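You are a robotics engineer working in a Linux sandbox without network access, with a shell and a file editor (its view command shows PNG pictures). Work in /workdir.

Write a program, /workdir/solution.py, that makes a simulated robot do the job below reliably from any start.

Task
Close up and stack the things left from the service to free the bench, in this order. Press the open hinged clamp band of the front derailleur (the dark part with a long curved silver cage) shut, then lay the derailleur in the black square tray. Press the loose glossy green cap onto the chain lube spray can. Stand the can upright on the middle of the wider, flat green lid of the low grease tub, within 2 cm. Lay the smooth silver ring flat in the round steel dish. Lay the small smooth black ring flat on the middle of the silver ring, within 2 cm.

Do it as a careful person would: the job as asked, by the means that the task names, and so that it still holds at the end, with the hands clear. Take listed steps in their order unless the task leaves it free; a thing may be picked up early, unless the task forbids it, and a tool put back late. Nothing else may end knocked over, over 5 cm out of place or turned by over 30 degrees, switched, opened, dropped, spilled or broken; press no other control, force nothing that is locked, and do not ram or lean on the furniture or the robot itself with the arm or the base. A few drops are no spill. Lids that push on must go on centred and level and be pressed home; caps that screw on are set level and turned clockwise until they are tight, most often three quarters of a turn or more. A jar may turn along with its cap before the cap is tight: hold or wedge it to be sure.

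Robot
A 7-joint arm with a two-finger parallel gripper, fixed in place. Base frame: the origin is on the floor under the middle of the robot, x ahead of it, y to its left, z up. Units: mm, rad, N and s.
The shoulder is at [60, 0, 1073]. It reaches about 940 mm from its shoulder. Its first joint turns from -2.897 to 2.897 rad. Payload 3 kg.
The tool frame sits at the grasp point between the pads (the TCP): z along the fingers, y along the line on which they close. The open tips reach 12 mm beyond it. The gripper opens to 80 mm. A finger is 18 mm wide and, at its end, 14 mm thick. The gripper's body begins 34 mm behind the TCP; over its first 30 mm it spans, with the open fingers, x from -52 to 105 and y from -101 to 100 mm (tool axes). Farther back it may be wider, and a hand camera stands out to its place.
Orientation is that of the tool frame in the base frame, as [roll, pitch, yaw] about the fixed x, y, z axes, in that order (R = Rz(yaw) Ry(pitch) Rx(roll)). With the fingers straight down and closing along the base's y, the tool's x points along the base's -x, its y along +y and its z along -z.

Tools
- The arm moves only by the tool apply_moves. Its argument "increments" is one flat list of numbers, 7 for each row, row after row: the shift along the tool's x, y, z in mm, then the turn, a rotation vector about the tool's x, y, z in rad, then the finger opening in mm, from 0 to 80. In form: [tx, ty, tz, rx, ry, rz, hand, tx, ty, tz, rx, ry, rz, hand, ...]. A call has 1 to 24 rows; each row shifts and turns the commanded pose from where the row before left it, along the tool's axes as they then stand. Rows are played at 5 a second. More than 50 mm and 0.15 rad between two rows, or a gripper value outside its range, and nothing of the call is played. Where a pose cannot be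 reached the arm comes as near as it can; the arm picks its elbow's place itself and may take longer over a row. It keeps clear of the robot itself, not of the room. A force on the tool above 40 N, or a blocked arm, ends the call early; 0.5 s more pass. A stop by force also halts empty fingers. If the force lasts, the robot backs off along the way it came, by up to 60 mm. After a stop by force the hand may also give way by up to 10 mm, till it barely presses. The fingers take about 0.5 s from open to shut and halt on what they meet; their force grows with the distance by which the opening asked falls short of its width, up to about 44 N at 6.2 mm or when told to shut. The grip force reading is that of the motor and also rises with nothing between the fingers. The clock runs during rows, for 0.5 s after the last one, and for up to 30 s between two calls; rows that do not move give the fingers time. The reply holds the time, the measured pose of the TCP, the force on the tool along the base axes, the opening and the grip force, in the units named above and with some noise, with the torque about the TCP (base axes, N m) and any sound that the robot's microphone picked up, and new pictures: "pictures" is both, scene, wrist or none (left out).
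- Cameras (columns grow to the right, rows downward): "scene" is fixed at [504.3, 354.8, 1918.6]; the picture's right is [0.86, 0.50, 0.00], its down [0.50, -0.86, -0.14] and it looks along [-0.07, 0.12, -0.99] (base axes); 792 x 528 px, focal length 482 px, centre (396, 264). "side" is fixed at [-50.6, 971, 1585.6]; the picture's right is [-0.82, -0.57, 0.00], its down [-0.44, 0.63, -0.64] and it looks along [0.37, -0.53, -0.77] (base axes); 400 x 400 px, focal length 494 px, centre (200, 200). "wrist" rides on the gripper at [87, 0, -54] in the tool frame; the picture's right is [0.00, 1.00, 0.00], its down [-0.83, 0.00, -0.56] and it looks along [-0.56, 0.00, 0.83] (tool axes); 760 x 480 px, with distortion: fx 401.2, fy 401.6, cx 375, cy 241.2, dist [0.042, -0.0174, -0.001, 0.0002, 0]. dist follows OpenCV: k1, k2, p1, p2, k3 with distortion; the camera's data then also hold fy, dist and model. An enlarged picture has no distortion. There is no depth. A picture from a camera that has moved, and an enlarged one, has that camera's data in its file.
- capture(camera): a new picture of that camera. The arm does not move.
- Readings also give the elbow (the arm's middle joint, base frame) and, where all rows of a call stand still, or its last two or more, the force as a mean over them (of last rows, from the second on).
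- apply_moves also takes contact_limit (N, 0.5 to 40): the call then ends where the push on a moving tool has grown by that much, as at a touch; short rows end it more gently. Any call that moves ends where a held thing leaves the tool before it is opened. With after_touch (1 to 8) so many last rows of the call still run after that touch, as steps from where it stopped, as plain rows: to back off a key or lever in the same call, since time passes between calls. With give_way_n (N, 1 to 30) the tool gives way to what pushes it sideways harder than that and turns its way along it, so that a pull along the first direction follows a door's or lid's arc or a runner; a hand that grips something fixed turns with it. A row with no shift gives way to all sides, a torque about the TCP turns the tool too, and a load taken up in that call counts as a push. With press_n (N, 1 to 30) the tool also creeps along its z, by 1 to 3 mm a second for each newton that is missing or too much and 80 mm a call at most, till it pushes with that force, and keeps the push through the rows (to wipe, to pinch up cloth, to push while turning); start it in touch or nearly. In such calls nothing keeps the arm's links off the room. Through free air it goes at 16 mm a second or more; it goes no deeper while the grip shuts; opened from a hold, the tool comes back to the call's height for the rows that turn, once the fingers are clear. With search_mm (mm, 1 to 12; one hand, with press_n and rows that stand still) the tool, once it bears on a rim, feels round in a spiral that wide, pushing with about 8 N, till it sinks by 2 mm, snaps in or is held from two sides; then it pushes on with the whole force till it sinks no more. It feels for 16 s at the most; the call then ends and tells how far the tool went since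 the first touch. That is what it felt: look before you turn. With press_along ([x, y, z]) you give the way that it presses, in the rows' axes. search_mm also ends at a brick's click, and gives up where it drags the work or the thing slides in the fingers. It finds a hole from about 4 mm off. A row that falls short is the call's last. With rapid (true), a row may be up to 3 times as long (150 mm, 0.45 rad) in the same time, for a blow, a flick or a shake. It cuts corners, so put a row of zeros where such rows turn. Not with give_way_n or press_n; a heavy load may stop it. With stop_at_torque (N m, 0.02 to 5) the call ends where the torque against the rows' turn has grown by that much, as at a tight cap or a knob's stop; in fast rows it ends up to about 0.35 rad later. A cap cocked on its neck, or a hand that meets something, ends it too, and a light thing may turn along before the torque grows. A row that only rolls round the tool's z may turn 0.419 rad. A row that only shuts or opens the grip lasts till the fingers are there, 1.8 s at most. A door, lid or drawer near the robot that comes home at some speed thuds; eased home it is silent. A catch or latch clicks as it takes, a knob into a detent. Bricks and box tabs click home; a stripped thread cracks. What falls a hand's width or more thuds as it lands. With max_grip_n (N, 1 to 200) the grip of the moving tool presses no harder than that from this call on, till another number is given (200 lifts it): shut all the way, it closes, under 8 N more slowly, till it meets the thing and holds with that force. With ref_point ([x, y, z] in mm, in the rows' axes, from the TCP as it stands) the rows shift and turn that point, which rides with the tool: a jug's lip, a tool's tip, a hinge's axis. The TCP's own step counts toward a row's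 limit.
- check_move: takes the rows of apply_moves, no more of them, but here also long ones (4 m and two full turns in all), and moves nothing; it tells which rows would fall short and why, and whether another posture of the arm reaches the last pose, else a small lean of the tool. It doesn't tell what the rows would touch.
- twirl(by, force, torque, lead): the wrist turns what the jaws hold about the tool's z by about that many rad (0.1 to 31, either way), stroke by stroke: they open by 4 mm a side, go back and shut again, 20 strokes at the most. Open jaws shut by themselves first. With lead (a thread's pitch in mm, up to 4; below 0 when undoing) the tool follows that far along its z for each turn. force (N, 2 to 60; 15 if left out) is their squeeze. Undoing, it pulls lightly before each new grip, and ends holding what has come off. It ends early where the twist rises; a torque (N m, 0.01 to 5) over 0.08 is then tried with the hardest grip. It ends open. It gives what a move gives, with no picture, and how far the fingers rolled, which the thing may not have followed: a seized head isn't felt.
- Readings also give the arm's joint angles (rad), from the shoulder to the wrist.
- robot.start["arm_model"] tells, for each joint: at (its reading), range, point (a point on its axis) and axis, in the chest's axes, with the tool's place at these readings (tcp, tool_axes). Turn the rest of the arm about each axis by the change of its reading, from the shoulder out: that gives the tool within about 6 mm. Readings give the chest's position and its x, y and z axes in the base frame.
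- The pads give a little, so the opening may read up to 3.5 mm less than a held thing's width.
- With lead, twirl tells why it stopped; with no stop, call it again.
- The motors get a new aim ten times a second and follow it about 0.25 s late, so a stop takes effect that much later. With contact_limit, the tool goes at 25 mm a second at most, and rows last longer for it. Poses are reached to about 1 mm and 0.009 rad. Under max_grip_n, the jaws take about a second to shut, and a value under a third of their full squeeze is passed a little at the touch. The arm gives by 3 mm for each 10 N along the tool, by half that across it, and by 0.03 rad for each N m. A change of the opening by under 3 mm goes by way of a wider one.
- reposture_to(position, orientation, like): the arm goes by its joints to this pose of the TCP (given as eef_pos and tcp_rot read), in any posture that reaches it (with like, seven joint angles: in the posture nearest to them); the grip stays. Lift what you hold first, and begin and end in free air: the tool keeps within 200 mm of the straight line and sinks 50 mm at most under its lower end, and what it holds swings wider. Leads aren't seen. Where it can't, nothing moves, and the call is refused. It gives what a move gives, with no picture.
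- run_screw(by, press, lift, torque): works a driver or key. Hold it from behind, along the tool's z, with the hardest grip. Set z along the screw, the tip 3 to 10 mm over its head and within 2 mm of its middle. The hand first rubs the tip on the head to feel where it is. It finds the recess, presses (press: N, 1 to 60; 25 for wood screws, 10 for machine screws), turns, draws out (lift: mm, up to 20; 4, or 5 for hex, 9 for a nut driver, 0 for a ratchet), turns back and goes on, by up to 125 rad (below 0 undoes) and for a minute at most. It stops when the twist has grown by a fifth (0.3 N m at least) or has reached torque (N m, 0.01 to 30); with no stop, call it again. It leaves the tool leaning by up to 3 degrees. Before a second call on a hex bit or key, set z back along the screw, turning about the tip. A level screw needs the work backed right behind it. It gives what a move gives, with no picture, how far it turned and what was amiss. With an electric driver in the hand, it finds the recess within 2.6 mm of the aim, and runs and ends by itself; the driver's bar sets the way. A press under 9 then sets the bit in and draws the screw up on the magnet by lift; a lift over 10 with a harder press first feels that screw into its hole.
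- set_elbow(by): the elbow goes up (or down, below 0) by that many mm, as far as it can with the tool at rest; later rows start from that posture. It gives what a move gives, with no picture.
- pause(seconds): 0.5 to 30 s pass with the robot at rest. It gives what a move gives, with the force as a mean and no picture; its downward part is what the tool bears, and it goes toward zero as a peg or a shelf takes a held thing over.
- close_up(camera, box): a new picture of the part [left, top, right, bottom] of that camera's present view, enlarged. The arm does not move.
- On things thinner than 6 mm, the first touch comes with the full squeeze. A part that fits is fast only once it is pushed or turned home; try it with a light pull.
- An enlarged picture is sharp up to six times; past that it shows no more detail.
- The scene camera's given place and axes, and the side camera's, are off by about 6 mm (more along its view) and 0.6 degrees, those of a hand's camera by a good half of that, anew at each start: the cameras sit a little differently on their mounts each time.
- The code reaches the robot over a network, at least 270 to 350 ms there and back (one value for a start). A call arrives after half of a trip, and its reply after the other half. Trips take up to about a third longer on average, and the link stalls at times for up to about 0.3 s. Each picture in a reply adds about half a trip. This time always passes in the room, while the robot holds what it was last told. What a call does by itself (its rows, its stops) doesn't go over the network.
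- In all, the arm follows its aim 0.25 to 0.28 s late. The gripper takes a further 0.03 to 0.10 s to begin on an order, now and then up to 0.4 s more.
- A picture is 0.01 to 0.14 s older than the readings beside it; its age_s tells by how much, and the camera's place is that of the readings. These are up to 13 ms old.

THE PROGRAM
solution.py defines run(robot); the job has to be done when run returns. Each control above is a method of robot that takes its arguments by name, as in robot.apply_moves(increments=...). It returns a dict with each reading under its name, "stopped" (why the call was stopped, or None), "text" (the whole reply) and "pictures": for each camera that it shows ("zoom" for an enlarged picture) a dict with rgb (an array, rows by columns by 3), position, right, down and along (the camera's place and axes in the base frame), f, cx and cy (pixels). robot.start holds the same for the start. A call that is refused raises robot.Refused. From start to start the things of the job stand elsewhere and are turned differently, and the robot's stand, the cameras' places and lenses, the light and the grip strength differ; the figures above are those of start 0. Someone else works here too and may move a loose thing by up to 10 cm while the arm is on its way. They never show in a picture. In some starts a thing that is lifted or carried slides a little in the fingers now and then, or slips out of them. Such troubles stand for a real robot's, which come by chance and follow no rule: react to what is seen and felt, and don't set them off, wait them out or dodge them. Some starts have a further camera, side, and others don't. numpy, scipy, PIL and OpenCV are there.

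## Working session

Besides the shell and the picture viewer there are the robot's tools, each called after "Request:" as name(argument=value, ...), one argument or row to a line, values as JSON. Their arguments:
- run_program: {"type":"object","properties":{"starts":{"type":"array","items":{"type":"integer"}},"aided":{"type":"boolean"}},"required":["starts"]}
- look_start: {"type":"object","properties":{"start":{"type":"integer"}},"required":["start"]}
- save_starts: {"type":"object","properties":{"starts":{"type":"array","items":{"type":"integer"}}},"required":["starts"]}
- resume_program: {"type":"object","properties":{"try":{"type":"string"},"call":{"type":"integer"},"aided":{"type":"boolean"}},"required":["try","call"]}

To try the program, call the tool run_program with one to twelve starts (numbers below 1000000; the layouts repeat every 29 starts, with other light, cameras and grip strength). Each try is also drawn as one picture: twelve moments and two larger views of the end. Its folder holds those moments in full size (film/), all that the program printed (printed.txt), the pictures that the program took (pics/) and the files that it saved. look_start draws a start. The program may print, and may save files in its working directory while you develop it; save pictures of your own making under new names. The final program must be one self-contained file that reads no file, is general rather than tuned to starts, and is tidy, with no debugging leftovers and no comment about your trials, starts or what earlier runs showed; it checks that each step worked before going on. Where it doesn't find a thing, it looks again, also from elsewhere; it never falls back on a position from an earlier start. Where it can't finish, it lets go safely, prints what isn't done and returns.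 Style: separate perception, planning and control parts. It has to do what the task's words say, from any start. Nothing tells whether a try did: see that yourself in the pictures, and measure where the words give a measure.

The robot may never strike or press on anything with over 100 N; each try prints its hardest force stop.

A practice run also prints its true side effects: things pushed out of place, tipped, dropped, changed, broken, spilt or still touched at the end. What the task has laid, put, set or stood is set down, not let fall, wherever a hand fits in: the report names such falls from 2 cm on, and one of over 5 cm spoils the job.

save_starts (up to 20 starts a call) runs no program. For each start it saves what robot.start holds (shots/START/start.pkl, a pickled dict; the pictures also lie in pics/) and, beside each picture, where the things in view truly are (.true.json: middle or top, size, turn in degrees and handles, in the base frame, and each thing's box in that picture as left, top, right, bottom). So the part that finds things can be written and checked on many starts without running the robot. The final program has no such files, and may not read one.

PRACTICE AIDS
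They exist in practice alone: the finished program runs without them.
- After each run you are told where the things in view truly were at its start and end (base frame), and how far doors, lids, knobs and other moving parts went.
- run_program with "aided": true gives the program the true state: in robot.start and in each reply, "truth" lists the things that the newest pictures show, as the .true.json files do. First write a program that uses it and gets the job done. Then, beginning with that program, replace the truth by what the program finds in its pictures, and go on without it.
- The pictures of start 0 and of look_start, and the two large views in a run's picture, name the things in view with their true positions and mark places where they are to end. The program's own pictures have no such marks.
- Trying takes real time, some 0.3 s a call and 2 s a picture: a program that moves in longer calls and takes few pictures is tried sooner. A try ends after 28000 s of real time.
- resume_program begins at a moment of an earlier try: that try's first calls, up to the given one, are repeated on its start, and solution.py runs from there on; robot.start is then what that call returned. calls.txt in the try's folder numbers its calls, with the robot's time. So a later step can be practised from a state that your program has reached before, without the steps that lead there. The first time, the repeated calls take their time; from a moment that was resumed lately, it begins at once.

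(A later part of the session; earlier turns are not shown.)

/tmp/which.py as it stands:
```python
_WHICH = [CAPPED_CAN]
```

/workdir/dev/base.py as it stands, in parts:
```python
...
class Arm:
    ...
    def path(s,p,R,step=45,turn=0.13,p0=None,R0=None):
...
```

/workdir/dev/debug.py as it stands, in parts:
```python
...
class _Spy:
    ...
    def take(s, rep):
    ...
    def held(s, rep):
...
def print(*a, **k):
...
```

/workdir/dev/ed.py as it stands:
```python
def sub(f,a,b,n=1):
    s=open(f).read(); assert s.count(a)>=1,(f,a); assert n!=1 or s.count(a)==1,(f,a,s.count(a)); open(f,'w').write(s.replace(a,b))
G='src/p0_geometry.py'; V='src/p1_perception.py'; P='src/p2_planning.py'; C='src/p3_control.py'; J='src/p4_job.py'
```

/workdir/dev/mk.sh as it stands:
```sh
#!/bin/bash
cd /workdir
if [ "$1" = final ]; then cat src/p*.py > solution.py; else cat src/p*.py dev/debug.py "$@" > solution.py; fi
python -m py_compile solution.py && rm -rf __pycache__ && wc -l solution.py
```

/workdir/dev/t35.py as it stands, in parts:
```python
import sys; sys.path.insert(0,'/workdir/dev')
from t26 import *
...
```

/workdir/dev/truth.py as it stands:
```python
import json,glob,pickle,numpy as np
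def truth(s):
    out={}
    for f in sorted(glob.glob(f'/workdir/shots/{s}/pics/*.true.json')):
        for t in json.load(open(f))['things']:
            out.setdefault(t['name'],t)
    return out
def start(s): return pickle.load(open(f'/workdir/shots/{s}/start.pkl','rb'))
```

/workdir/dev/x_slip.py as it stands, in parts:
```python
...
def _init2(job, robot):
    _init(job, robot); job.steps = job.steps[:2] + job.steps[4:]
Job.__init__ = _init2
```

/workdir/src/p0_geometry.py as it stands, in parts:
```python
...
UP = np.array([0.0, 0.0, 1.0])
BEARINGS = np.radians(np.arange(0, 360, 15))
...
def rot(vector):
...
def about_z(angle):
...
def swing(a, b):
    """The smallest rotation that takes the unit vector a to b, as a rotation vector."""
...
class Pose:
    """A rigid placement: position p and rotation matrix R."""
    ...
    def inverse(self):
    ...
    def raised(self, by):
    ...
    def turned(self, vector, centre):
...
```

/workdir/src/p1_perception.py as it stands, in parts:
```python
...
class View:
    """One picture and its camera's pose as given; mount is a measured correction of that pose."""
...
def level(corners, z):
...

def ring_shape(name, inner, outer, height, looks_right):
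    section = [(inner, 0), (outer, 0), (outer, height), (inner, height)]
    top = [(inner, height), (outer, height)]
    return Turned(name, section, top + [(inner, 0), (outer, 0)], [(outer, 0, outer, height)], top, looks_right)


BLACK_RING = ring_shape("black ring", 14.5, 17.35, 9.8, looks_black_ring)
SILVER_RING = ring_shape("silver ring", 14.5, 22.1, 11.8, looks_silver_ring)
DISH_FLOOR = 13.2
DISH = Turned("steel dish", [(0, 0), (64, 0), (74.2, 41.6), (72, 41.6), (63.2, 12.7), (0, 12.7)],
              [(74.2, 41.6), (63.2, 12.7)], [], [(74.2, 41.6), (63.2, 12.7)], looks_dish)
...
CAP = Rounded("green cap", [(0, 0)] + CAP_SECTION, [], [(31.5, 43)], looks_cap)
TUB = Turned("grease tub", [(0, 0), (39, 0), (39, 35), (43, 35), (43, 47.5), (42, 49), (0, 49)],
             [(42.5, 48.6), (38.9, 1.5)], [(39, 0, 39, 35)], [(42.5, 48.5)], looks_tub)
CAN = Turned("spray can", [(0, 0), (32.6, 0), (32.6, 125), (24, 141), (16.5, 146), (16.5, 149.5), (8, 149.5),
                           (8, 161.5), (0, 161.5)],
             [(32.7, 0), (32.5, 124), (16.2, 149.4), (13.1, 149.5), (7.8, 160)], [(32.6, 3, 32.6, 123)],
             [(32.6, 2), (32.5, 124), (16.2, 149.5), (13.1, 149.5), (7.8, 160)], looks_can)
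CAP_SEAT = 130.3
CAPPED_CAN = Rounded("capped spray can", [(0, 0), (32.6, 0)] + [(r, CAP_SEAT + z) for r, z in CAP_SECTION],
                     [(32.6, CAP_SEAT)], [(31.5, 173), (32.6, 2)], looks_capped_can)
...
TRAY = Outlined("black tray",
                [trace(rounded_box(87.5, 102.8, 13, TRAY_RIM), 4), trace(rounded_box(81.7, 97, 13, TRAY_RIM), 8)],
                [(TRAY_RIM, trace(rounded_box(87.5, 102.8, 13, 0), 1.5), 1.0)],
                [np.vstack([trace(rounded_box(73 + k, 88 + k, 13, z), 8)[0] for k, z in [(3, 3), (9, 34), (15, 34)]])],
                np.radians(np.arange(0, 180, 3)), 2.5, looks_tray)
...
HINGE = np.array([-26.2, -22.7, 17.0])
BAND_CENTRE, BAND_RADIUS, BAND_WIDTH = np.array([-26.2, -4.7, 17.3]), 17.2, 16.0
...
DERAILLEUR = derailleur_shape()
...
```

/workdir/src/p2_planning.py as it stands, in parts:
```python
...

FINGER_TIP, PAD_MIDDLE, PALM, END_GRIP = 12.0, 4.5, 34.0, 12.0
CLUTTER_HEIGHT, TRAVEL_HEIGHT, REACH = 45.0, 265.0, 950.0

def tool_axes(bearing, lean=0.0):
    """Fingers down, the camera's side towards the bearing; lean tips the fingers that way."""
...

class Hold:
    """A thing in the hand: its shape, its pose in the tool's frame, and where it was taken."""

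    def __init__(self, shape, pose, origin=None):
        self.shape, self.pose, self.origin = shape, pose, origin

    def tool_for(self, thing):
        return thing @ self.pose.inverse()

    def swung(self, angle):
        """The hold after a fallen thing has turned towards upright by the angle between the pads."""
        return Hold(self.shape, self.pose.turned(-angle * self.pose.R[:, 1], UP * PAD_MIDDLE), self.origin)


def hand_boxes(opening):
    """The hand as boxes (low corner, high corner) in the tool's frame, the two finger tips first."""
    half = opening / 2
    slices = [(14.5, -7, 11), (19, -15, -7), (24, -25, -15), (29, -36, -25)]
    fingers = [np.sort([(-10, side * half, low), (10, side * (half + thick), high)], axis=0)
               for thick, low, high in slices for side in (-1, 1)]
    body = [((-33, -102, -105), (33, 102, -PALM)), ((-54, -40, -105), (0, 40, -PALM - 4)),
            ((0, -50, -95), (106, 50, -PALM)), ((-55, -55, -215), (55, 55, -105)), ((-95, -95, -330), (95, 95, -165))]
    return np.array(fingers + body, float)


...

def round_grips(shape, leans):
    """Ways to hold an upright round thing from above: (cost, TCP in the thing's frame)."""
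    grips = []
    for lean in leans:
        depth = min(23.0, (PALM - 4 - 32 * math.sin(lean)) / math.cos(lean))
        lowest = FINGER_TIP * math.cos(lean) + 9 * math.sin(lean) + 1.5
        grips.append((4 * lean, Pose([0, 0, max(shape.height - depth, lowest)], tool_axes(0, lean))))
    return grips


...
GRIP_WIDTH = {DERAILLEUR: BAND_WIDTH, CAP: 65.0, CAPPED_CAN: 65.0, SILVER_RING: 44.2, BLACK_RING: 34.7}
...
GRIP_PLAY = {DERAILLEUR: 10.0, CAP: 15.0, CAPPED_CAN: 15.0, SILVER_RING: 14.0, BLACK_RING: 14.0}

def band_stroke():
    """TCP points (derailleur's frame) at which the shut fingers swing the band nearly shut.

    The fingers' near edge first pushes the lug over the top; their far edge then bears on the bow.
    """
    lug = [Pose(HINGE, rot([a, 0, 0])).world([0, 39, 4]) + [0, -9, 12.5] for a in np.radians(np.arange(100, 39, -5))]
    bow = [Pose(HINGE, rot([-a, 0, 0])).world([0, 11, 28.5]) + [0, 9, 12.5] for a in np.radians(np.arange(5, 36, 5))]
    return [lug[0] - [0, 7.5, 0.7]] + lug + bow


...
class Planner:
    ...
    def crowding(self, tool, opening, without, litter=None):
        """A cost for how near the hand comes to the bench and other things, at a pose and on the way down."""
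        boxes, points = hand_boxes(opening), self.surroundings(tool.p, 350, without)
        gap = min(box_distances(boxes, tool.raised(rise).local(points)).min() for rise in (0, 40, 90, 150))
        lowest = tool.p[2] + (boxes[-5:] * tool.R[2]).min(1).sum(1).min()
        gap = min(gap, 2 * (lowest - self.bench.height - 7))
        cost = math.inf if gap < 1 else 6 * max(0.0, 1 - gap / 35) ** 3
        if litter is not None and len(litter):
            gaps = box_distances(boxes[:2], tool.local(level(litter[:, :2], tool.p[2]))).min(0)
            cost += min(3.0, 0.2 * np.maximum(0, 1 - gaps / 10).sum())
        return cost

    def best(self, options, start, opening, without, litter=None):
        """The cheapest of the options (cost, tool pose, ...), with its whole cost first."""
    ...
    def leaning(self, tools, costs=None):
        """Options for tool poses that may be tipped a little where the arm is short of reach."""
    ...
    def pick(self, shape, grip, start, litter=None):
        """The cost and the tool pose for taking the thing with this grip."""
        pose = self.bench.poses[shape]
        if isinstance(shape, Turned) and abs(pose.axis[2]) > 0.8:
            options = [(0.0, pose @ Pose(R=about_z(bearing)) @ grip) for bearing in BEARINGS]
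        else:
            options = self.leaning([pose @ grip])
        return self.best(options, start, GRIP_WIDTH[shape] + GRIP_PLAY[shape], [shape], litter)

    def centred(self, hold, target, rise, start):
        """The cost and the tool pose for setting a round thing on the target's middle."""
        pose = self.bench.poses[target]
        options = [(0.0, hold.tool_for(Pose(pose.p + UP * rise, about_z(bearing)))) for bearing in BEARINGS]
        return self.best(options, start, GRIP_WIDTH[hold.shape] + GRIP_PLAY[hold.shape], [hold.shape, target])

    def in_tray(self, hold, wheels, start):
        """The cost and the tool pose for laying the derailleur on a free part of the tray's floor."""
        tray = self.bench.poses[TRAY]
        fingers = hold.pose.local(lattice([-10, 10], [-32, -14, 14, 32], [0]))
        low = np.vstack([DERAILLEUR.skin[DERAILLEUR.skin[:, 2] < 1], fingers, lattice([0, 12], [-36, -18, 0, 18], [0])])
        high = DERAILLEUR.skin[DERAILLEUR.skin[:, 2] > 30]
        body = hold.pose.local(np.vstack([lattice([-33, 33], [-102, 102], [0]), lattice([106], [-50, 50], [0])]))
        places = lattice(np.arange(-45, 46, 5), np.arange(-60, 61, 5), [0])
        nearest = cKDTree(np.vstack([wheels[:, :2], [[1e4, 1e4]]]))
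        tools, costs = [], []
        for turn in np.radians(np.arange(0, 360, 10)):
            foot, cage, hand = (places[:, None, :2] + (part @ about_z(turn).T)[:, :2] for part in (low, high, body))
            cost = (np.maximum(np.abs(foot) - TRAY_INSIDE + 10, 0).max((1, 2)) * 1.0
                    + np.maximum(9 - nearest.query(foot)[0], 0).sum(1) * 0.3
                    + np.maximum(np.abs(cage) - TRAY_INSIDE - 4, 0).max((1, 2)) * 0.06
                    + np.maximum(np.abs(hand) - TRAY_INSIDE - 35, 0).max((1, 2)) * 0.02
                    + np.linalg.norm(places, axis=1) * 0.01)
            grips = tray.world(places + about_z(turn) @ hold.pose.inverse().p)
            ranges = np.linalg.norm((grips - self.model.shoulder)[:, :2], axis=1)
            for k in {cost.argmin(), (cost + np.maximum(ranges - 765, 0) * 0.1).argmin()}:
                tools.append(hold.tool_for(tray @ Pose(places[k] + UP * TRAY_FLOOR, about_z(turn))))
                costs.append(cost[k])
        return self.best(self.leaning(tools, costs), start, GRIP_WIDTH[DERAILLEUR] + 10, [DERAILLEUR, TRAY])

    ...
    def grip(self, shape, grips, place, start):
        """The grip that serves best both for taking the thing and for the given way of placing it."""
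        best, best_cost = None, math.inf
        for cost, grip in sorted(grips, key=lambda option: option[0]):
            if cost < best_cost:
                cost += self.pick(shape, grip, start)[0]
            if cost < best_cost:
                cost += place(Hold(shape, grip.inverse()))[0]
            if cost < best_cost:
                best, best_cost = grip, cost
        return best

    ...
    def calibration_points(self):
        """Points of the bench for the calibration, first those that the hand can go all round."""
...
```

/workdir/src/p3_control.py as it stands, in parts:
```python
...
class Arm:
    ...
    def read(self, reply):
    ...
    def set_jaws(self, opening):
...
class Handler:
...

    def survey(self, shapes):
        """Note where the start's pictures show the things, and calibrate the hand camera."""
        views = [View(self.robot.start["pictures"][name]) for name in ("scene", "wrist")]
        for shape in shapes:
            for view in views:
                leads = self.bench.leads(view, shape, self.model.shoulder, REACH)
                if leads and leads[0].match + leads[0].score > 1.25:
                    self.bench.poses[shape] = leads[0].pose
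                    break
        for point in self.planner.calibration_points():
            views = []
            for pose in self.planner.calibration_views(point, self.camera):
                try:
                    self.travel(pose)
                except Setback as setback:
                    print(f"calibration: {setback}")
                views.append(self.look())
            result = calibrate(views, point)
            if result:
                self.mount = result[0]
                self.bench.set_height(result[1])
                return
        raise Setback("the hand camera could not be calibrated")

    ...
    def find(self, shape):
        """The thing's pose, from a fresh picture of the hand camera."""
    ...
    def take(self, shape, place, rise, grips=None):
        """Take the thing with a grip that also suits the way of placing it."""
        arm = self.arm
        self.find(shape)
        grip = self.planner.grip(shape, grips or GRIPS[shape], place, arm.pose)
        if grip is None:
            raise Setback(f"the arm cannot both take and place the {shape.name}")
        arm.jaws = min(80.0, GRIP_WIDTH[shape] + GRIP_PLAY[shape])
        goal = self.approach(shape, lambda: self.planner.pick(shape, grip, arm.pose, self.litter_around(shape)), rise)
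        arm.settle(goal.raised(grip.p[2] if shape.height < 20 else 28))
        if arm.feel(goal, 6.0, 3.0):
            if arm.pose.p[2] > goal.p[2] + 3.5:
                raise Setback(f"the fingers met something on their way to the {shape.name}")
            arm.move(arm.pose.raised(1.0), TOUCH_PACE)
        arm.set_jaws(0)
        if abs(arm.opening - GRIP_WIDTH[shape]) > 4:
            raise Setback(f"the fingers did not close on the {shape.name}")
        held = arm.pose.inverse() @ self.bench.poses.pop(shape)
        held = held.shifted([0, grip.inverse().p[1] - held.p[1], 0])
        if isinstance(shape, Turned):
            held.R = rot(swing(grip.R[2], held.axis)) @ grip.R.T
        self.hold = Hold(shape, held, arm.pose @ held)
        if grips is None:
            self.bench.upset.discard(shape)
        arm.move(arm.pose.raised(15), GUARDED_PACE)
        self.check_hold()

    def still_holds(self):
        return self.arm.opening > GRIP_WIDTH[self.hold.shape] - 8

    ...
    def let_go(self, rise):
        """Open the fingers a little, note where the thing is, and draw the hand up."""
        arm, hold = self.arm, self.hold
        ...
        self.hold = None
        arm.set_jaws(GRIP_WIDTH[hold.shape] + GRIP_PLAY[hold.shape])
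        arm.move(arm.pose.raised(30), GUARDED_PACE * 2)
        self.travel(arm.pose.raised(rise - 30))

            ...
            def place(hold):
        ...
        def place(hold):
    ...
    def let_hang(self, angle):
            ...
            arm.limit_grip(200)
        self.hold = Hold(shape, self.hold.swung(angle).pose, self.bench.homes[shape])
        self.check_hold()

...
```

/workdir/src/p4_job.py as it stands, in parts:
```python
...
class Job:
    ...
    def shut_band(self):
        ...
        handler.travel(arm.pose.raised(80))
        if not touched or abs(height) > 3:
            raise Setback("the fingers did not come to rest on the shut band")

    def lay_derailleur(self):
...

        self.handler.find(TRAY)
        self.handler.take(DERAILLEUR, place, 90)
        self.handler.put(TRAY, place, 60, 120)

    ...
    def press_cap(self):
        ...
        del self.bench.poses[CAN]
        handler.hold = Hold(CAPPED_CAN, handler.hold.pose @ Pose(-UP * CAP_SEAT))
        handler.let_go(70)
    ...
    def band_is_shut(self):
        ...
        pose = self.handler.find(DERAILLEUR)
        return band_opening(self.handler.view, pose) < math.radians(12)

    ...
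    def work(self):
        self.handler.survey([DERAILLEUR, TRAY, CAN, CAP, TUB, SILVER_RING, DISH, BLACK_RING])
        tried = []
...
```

```bash
cd /workdir && cp -r src /tmp/src_before_grip && cat > /tmp/e8.py <<'EOF'
import sys; sys.path.insert(0,'/workdir/dev')
from ed import *
s=open(P).read()
a=s.index('class Hold:'); b=s.index('def hand_boxes')
s=s[:a]+'''# A way to hold a thing: the TCP in the thing's frame, the width between the pads, and their opening before and after.
Grip = namedtuple("Grip", "cost tcp width opening")


class Hold:
    """A thing in the hand: its shape, the grip, its pose in the tool's frame, and where it was taken."""

    def __init__(self, shape, grip, pose=None, origin=None):
        self.shape, self.grip, self.origin = shape, grip, origin
        self.pose = pose or grip.tcp.inverse()

    def tool_for(self, thing):
        return thing @ self.pose.inverse()

    def swung(self, angle):
        """The hold after a fallen thing has turned towards upright by the angle between the pads."""
        return Hold(self.shape, self.grip, self.pose.turned(-angle * self.pose.R[:, 1], UP * PAD_MIDDLE), self.origin)


'''+s[b:]
a=s.index('def round_grips'); b=s.index('def band_stroke')
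s=s[:a]+'''def across(shape, cost, tcp):
    return Grip(cost, tcp, 2 * shape.radius, min(80.0, 2 * shape.radius + 15))


def round_grips(shape, leans):
    """Ways to hold an upright round thing from above."""
    grips = []
    for lean in leans:
        depth = min(23.0, (PALM - 4 - 32 * math.sin(lean)) / math.cos(lean))
        lowest = FINGER_TIP * math.cos(lean) + 9 * math.sin(lean) + 1.5
        grips.append(across(shape, 4 * lean, Pose([0, 0, max(shape.height - depth, lowest)], tool_axes(0, lean))))
    return grips


def ring_grips(shape):
    """A ring is held across; where there is no room for that, by its wall, with one finger inside."""
    inside = math.sqrt(RING_BORE ** 2 - FINGER_WIDTH ** 2 / 4)
    width = shape.radius - inside
    walls = [Grip(4.0, Pose([0, side * (inside + width / 2), FINGER_TIP + 1.5], tool_axes(0)), width, width + 9)
             for side in (-1, 1)]
    return round_grips(shape, [0, 0.15]) + walls


def fallen_grips(shape, pose):
    """Ways to hold a fallen round thing across its top end, or its foot if it stands on its head."""
    point = UP * (END_GRIP if pose.tilt > 2.2 else shape.height - END_GRIP)
    axes = [(abs(lean), pose.R.T @ tool_axes(pose.bearing + side, lean))
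            for side, leans in [(0, (0, -0.22, -0.44, 0.3)), (math.pi, (0, 0.3, 0.6, 0.9))] for lean in leans]
    return [across(shape, cost, Pose(point - PAD_MIDDLE * R[:, 2], R)) for cost, R in axes]


def body_grips(shape, pose):
    """Ways to hold a lying round thing across its body, so that it stays level."""
    axes = [pose.R.T @ tool_axes(pose.bearing + side) for side in (0, math.pi)]
    return [across(shape, abs(share - 0.45), Pose(UP * share * shape.height - PAD_MIDDLE * R[:, 2], R))
            for share in (0.45, 0.3, 0.6) for R in axes]


CLAMP_SIDES = [tool_axes(math.pi / 2), tool_axes(-math.pi / 2)]
LEANS = [0, 0.15, 0.3, 0.42, 0.54, 0.66]
GRIPS = {DERAILLEUR: [Grip(0.0, Pose([HINGE[0], -14, 24], R), BAND_WIDTH, BAND_WIDTH + 10) for R in CLAMP_SIDES],
         CAP: round_grips(CAP, LEANS), CAPPED_CAN: round_grips(CAPPED_CAN, LEANS),
         SILVER_RING: ring_grips(SILVER_RING), BLACK_RING: ring_grips(BLACK_RING)}
SAG = {DERAILLEUR: 20.0}  # Its body may swing down about the band's hinge while it is carried.


'''+s[b:]
s=s.replace("GRIP_WIDTH[hold.shape] + GRIP_PLAY[hold.shape]","hold.grip.opening").replace("GRIP_WIDTH[DERAILLEUR] + 10","hold.grip.opening")
open(P,'w').write(s)
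sub(P,'''            options = [(0.0, pose @ Pose(R=about_z(bearing)) @ grip) for bearing in BEARINGS]
        else:
            options = self.leaning([pose @ grip])
        return self.best(options, start, GRIP_WIDTH[shape] + GRIP_PLAY[shape], [shape], litter)''','''            options = [(0.0, pose @ Pose(R=about_z(bearing)) @ grip.tcp) for bearing in BEARINGS]
        else:
            options = self.leaning([pose @ grip.tcp])
        return self.best(options, start, grip.opening, [shape], litter)''')
sub(P,"GRIP_WIDTH[shape] + GRIP_PLAY[shape]","hold.grip.opening",2)
sub(P,'''        for cost, grip in sorted(grips, key=lambda option: option[0]):
            if cost < best_cost:
                cost += self.pick(shape, grip, start)[0]
            if cost < best_cost:
                cost += place(Hold(shape, grip.inverse()))[0]
''','''        for grip in sorted(grips, key=lambda option: option.cost):
            cost = grip.cost
            if cost < best_cost:
                cost += self.pick(shape, grip, start)[0]
            if cost < best_cost:
                cost += place(Hold(shape, grip))[0]
''')
sub(P,"cost = math.inf if gap < 1 else 6 * max(0.0, 1 - gap / 35) ** 3","cost = math.inf if gap < 1 else 6 * max(0.0, 1 - gap / 35) ** 3 + 2 * max(0.0, 4 - gap)")
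sub(P,"FINGER_TIP, PAD_MIDDLE, PALM, END_GRIP = 12.0, 4.5, 34.0, 12.0\n","FINGER_TIP, FINGER_WIDTH, PAD_MIDDLE, PALM, END_GRIP = 12.0, 18.0, 4.5, 34.0, 12.0\n")
sub(V,'''def ring_shape(name, inner, outer, height, looks_right):
    section''','''RING_BORE = 14.5


def ring_shape(name, outer, height, looks_right, inner=RING_BORE):
    section''')
sub(V,'"black ring", 14.5, 17.35','"black ring", 17.35'); sub(V,'"silver ring", 14.5, 22.1','"silver ring", 22.1')
sub(C,"arm.jaws = min(80.0, GRIP_WIDTH[shape] + GRIP_PLAY[shape])","arm.jaws = grip.opening")
sub(C,"goal.raised(grip.p[2] if shape.height < 20 else 28)","goal.raised(grip.tcp.p[2] if shape.height < 20 else 28)")
sub(C,"if abs(arm.opening - GRIP_WIDTH[shape]) > 4:","if abs(arm.opening - grip.width) > 4:")
sub(C,"grip.inverse().p[1] - held.p[1]","grip.tcp.inverse().p[1] - held.p[1]")
sub(C,"rot(swing(grip.R[2], held.axis)) @ grip.R.T","rot(swing(grip.tcp.R[2], held.axis)) @ grip.tcp.R.T")
sub(C,"self.hold = Hold(shape, held, arm.pose @ held)","self.hold = Hold(shape, grip, held, arm.pose @ held)")
sub(C,"return self.arm.opening > GRIP_WIDTH[self.hold.shape] - 8","return self.arm.opening > max(self.hold.grip.width - 8, 1.2)")
sub(C,"arm.set_jaws(GRIP_WIDTH[hold.shape] + GRIP_PLAY[hold.shape])","arm.set_jaws(hold.grip.opening)")
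sub(C,'''        self.hold = Hold(shape, self.hold.swung(angle).pose, self.bench.homes[shape])
''','''        self.hold = self.hold.swung(angle)
        self.hold.origin = self.bench.homes[shape]
''')
sub(J,"Hold(CAPPED_CAN, handler.hold.pose @ Pose(-UP * CAP_SEAT))","Hold(CAPPED_CAN, handler.hold.grip, handler.hold.pose @ Pose(-UP * CAP_SEAT))")
# confirm everything before the work begins
s=open(C).read()
a=s.index('    def survey(self, shapes):'); b=s.index('        for point in self.planner.calibration_points():')
s=s[:a]+'''    def survey(self, shapes):
        """Take leads from the start's pictures, calibrate the hand camera, and confirm each thing with it."""
        views = [View(self.robot.start["pictures"][name]) for name in ("scene", "wrist")]
        for shape in shapes:
            for view in views:
                leads = self.bench.leads(view, shape, self.model.shoulder, REACH)
                if leads and leads[0].match + leads[0].score > 1.25:
                    self.bench.poses[shape] = leads[0].pose
                    break
        self.calibrate_camera()
        for shape in shapes:
            try:
                self.find(shape)
            except (Missing, Setback) as reason:
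                print(f"survey: {reason}")
                self.bench.poses.pop(shape, None)

    def calibrate_camera(self):
'''+s[b:]
open(C,'w').write(s)
sub(J,"self.handler.survey([DERAILLEUR, TRAY, CAN, CAP, TUB, SILVER_RING, DISH, BLACK_RING])","self.handler.survey([CAN, CAP, TUB, DISH, SILVER_RING, BLACK_RING, TRAY, DERAILLEUR])")
sub(J,'''        self.handler.find(TRAY)
        self.handler.take(DERAILLEUR''','''        if DERAILLEUR in self.bench.upset:  # A fall may have sprung the band.
            self.shut_band()
        self.handler.find(TRAY)
        self.handler.take(DERAILLEUR''')
sub(J,"< math.radians(12)","< math.radians(7)")
EOF
python /tmp/e8.py; grep -n "GRIP_WIDTH\|GRIP_PLAY" src/*.py dev/debug.py dev/x_*.py dev/t23.py; grep -h "   band " runs/01[5-9]*/log.txt | grep -v truth | awk '{print $3}' | sort | uniq -c; sed -i 's/job.steps = job.steps\[:2\] + job.steps\[4:\]/job.steps = [job.steps[k] for k in _STEPS]/; s/^_WHICH = .*/_WHICH = [DERAILLEUR, SILVER_RING, BLACK_RING]; _STEPS = [0, 1, 4, 5]/' dev/x_slip.py; dev/mk.sh dev/x_slip.py
```

```text
     30 0
      2 5
1929 solution.py
```

Request:
run_program(
  starts=[14,8],
  aided=true,
)

```text
start 14: the program ran to its end; ended at 511 s after 215 calls; force stops 0; side effects: none; picture: runs/031_start14/film.png
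truly, at the start (base frame, mm): derailleur clamp band middle [722.0, -79.0, 798.0], turned to 100.0 degrees (shut 0.0, open 100.0); front derailleur middle [683.0, -57.0, 778.0], turned 98.0 degrees; gear tray top [753.0, -237.0, 763.0], turned 89.0 degrees; chain lube can middle [527.0, 605.0, 841.0], turned -121.0 degrees; grease tub lid middle [695.0, 460.0, 802.0], turned -90.0 degrees; headset cup middle [533.0, -44.0, 766.0], turned -131.0 degrees; parts dish top [634.0, 269.0, 774.0], turned 107.0 degrees; headset spacer middle [592.0, 114.0, 765.0], turned 63.0 degrees; steel parts dish middle [634.0, 269.0, 781.0], turned 107.0 degrees; lid middle [560.0, 440.0, 783.0], turned -90.0 degrees; derailleur cable arm middle [598.0, -37.0, 798.0], turned to -0.0 degrees (shut 0.0, open 25.0); grease tub middle [695.0, 460.0, 782.0], turned -90.0 degrees; derailleur cage middle [693.0, -22.0, 802.0], slid to -0.0 (shut 0.0, open 12.0)
truly, at the end (base frame, mm): derailleur clamp band middle [742.0, -248.0, 790.0], turned to 0.0 degrees (shut 0.0, open 100.0); front derailleur middle [717.0, -239.0, 782.0], turned 162.0 degrees; gear tray top [753.0, -243.0, 763.0], turned 91.0 degrees; chain lube can middle [527.0, 605.0, 841.0], turned -121.0 degrees; grease tub lid middle [695.0, 460.0, 802.0], turned -90.0 degrees; headset cup middle [635.0, 270.0, 780.0], turned -101.0 degrees; parts dish top [634.0, 269.0, 774.0], turned 107.0 degrees; headset spacer middle [636.0, 268.0, 791.0], turned 69.0 degrees; derailleur cage middle [689.0, -215.0, 806.0], slid to -0.0 (shut 0.0, open 12.0); derailleur cable arm middle [661.0, -307.0, 802.0], turned to -0.0 degrees (shut 0.0, open 25.0); gear tray middle [753.0, -243.0, 777.0], turned 91.0 degrees; jockey wheel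 middle [813.0, -213.0, 767.0], turned -149.0 degrees; jockey wheel middle [819.0, -283.0, 767.0], turned -169.0 degrees; saddle middle [779.0, -470.0, 793.0], turned -167.0 degrees; kickstand foot middle [959.0, -355.0, 771.0], slid to 0.0 (shut 0.0, open 40.0); kickstand lock collar middle [962.0, -354.0, 771.0], turned to -0.0 degrees (shut 0.0, open 180.0)
truly, parts that move: derailleur clamp band turns from 0 (shut) to 100 (open) degrees: 100 at the start, -0 to 100 on the way, 0 at the end; derailleur cable arm turns from 0 (shut) to 25 (open) degrees: -0 at the start, -0 to -0 on the way, -0 at the end; derailleur cage slides from 0 (shut) to 12 (open) mm: -0 at the start, -0 to -0 on the way, -0 at the end; left pedal spindle turns from 0 (shut) to 360 (open) degrees: -0 at the start, -0 to -0 on the way, -0 at the end; bell lever turns from 0 (shut) to 20 (open) degrees: -0 at the start, -0 to -0 on the way, -0 at the end; kickstand foot slides from 0 (shut) to 40 (open) mm: 0 at the start, 0 to 0 on the way, 0 at the end; kickstand lock collar turns from 0 (shut) to 180 (open) degrees: -0 at the start, -0 to -0 on the way, -0 at the end
lay the derailleur in the tray: deliberate slip at height 90
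lay the silver ring in the dish: deliberate slip at height 104
lay the black ring on the silver ring: deliberate slip at height 94
All steps are done.

start 8: the program ran to its end; ended at 484 s after 174 calls; force stops 0; side effects: front derailleur was let fall 5 cm into its place; picture: runs/031_start8/film.png
truly, at the start (base frame, mm): derailleur clamp band middle [650.0, 343.0, 798.0], turned to 100.0 degrees (shut 0.0, open 100.0); front derailleur middle [643.0, 299.0, 778.0], turned -151.0 degrees; gear tray top [835.0, 213.0, 763.0], turned -145.0 degrees; chain lube can middle [101.0, 786.0, 841.0], turned 116.0 degrees; grease tub lid middle [272.0, 640.0, 802.0], turned -45.0 degrees; headset cup middle [437.0, 269.0, 766.0], turned 65.0 degrees; parts dish top [436.0, 460.0, 774.0], turned -146.0 degrees; headset spacer middle [347.0, 357.0, 765.0], turned 33.0 degrees; lid middle [191.0, 530.0, 783.0], turned -45.0 degrees; steel parts dish middle [436.0, 460.0, 781.0], turned -146.0 degrees; grease tub middle [272.0, 640.0, 782.0], turned -45.0 degrees; left pedal middle [495.0, 608.0, 772.0], turned -33.0 degrees; left pedal spindle middle [542.0, 578.0, 772.0], turned to -0.0 degrees (shut 0.0, open 360.0)
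truly, at the end (base frame, mm): derailleur clamp band middle [791.0, 246.0, 796.0], turned to -0.0 degrees (shut 0.0, open 100.0); front derailleur middle [811.0, 230.0, 785.0], turned -38.0 degrees; gear tray top [835.0, 213.0, 763.0], turned -145.0 degrees; chain lube can middle [101.0, 786.0, 841.0], turned 116.0 degrees; grease tub lid middle [272.0, 640.0, 802.0], turned -45.0 degrees; headset cup middle [437.0, 269.0, 766.0], turned 65.0 degrees; parts dish top [436.0, 460.0, 774.0], turned -146.0 degrees; headset spacer middle [347.0, 357.0, 765.0], turned 33.0 degrees; derailleur cage middle [831.0, 196.0, 805.0], slid to -0.0 (shut 0.0, open 12.0); jockey wheel middle [771.0, 252.0, 767.0], turned -21.0 degrees; derailleur cable arm middle [888.0, 274.0, 799.0], turned to -0.0 degrees (shut 0.0, open 25.0); jockey wheel middle [832.0, 291.0, 767.0], turned -45.0 degrees; gear tray middle [835.0, 213.0, 777.0], turned -145.0 degrees; 16-tooth sprocket middle [665.0, 438.0, 761.0], turned -45.0 degrees; 18-tooth sprocket middle [725.0, 513.0, 761.0], turned -25.0 degrees; worn brake pad middle [579.0, 518.0, 765.0], turned -55.0 degrees
truly, parts that move: derailleur clamp band turns from 0 (shut) to 100 (open) degrees: 100 at the start, -0 to 100 on the way, -0 at the end; left pedal spindle turns from 0 (shut) to 360 (open) degrees: -0 at the start, -0 to -0 on the way, -0 at the end; derailleur cage slides from 0 (shut) to 12 (open) mm: -0 at the start, -0 to -0 on the way, -0 at the end; right pedal spindle turns from 0 (shut) to 360 (open) degrees: -0 at the start, -0 to -0 on the way, -0 at the end; derailleur cable arm turns from 0 (shut) to 25 (open) degrees: -0 at the start, -0 to -0 on the way, -0 at the end; bell lever turns from 0 (shut) to 20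 (open) degrees: -0 at the start, -0 to -0 on the way, -0 at the end; lamp key slides from 0 (shut) to 2 (open) mm: -0 at the start, -0 to -0 on the way, -0 at the end; kickstand foot slides from 0 (shut) to 40 (open) mm: 0 at the start, 0 to 0 on the way, 0 at the end
lay the derailleur in the tray: deliberate slip at height 92
lay the derailleur in the tray: the fingers did not come to rest on the shut band
lay the derailleur in the tray: the fingers did not come to rest on the shut band
lay the derailleur in the tray: the fingers did not come to rest on the shut band
lay the derailleur in the tray: the fingers did not come to rest on the shut band
lay the derailleur in the tray: the fingers did not come to rest on the shut band
Not done: lay the derailleur in the tray; lay the silver ring in the dish; lay the black ring on the silver ring
```

```bash
cd /workdir && sed -n '/deliberate slip at height/,$p' runs/031_start8/log.txt | sed -E 's/ q \[[^]]*\]//; s/ +/ /g' | grep -v " plan " | cut -c1-140 | sed -n '1,45p'; sed -n '/black ring on the silver ring: delib/,$p' runs/031_start14/log.txt | grep -E "seen|plan|held" | head -14 | cut -c1-130
```

```text
 152 PRINT lay the derailleur in the tray: deliberate slip at height 92
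 153 #91 pause 0 t234 [786.7 218.9 852.3] F [-0.4 0.6 -1.0] op 0.0 | HELD true-tool [-15 -12 68] true-belief [-10 6 -64] tilt 7/3
 154 #92 apply 7 t236 [786.1 220.5 1024.6] F [0.2 -0.1 -1.1] op 0.0 
 155 #93 apply 1 t237 [785.7 219.7 1025.7] F [0.0 0.3 -0.6] op 0.0 
 155 #94 repos 0 t238 [785.8 219.8 1025.8] F [0.6 0.1 0.3] op 0.0 
 156 #95 apply 17 t243 [720.2 248.8 1025.8] F [-0.2 0.0 0.1] op 0.0 
 157 #96 capture wrist eef [720.2 248.8 1025.8]
 162 seen derailleur [800.5 234.0 774.3] yaw -38 tilt 7 match 0.89 share 1.00 err [-6.5 4.0]
 162 band 5
 166 seen derailleur [799.8 233.5 774.3] yaw -38 tilt 7 match 0.91 share 1.00 err [-7.2 3.5]
 169 #97 apply 14 t255 [756.9 207.1 1025.8] F [0.7 0.5 1.2] op 0.0 
 170 #98 apply 8 t258 [756.2 208.4 900.3] F [-0.1 -0.7 -0.1] op 0.0 
 171 #99 capture wrist eef [756.2 208.4 900.3]
 175 seen derailleur [802.4 230.1 770.2] yaw -37 tilt 7 match 0.92 share 1.00 err [-4.6 0.1]
 177 #100 apply 14 7.0 t266 [760.3 203.0 841.3] F [0.5 -0.8 0.7] op 0.0 
 178 #101 apply 1 7.0 t267 [759.2 203.3 841.2] F [0.8 -0.1 -0.4] op 0.0 
 179 #102 apply 20 15.0 t272 [793.3 253.0 818.7] F [-0.1 -0.7 0.3] op 0.0 
 180 #103 apply 4 t273 [793.7 253.1 829.1] F [-0.1 0.7 -0.5] op 0.0 
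 180 #104 apply 4 7.0 t275 [783.1 240.3 829.4] F [0.7 0.7 0.4] op 0.0 
 182 #105 apply 17 10.0 t279 [785.1 238.4 816.8] F [-0.7 0.4 5.5] op 0.0 
 182 #106 apply 3 t280 [785.9 237.9 893.3] F [-0.7 0.2 -0.4] op 0.0 
 182 PRINT lay the derailleur in the tray: the fingers did not come to rest on the shut band
 183 #107 pause 0 t283 [785.9 238.2 893.4] F [0.2 0.2 -0.2] op 0.0 
 184 #108 apply 5 t285 [785.8 237.9 1023.3] F [0.6 0.1 0.1] op 0.0 
 184 #109 apply 1 t286 [785.7 238.0 1026.9] F [-0.1 -0.2 -0.7] op 0.0 
 185 #110 apply 17 t290 [720.8 278.6 1028.0] F [0.1 -0.2 -0.9] op 0.0 
 186 #111 apply 1 t291 [720.9 276.1 1025.9] F [0.3 0.4 -0.5] op 0.0 
 187 #112 capture wrist eef [720.9 276.1 1025.9]
 190 seen derailleur [804.4 232.3 770.2] yaw -38 tilt 7 match 0.89 share 1.00 err [-3.6 2.3]
 190 band 0
 194 seen derailleur [804.4 232.2 770.2] yaw -38 tilt 7 match 0.89 share 1.00 err [-3.6 2.2]
 197 #113 apply 17 t303 [761.6 206.2 1025.2] F [0.0 0.1 1.4] op 0.0 
 198 #114 apply 9 t306 [760.6 205.0 895.5] F [0.5 0.0 -0.2] op 0.0 
 199 #115 capture wrist eef [760.6 205.0 895.5]
 203 seen derailleur [803.6 229.7 770.2] yaw -37 tilt 7 match 0.92 share 1.00 err [-4.4 -0.3]
 204 #116 apply 13 7.0 t313 [761.8 203.2 840.7] F [-1.4 0.1 -0.1] op 0.0 
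 205 #117 apply 1 7.0 t314 [759.6 203.4 840.9] F [0.7 -0.5 0.1] op 0.0 
 206 #118 apply 20 15.0 t319 [795.4 253.6 819.7] F [1.1 0.1 0.7] op 0.0 
 207 #119 apply 4 t321 [795.0 252.7 829.2] F [0.5 -0.4 0.9] op 0.0 
 207 #120 apply 4 7.0 t322 [785.0 240.3 831.0] F [0.5 0.1 -0.3] op 0.0 
 209 #121 apply 18 10.0 t327 [785.4 239.5 816.9] F [-1.8 0.5 6.8] op 0.0 
 210 #122 apply 3 t328 [785.1 239.5 892.4] F [-0.1 0.4 0.5] op 0.0 
 210 PRINT lay the derailleur in the tray: the fingers did not come to rest on the shut band
 210 #123 pause 0 t331 [785.4 239.5 892.5] F [-0.3 0.3 0.6] op 0.0 
 211 #124 apply 5 t333 [782.5 239.5 1023.3] F [-0.2 -1.1 0.7] op 0.0 
  290    NOT seen silver ring
  290    plan 0.02 [589.87 0.34 1024.12 0.00 0.00 -0.97]
  295    seen silver ring [634.3 270.9 772.3] yaw 0 tilt 0 match 0.83 share 1.00 err [0.3 0.9]
  297    seen silver ring [634.3 270.9 772.3] yaw 0 tilt 0 match 0.83 share 1.00 err [0.3 0.9]
  300    seen black ring [627.1 226.4 772.3] yaw 0 tilt 0 match 0.97 share 1.00 err [0.1 1.4]
  300    plan inf
  300    plan inf
  301    plan 6.63 [601.82 0.40 785.82 0.00 0.00 -0.65]
  301    plan 1.17 [624.04 0.46 797.62 0.00 0.00 -0.85]
  301    plan 6.62 [623.97 0.37 785.82 0.00 0.00 -1.20]
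  302    plan 1.17 [645.96 0.43 797.62 0.00 0.00 -0.88]
  302    plan 7.00 [624.87 0.38 785.82 0.00 0.00 -1.46]
  309    seen black ring [627.0 227.1 772.3] yaw 0 tilt 0 match 0.91 share 1.00 err [-0.0 2.1]
  314    plan 1.08 [649.01 0.44 798.10 0.00 0.00 -1.40]
```

```bash
cd /workdir && cat > /tmp/e9.py <<'EOF'
import sys; sys.path.insert(0,'/workdir/dev')
from ed import *
sub(J,'''        if not touched or abs(height) > 3:
            raise''','''        may_rock = DERAILLEUR in self.bench.upset
        if not may_rock and (not touched or abs(height) > 3):
            raise''')
EOF
python /tmp/e9.py; echo "_WHICH = [DERAILLEUR, SILVER_RING, BLACK_RING, CAP, CAPPED_CAN]; _STEPS = range(6)" > /tmp/which.py; dev/mk.sh dev/x_slip.py /tmp/which.py
```

```text
1931 solution.py
```

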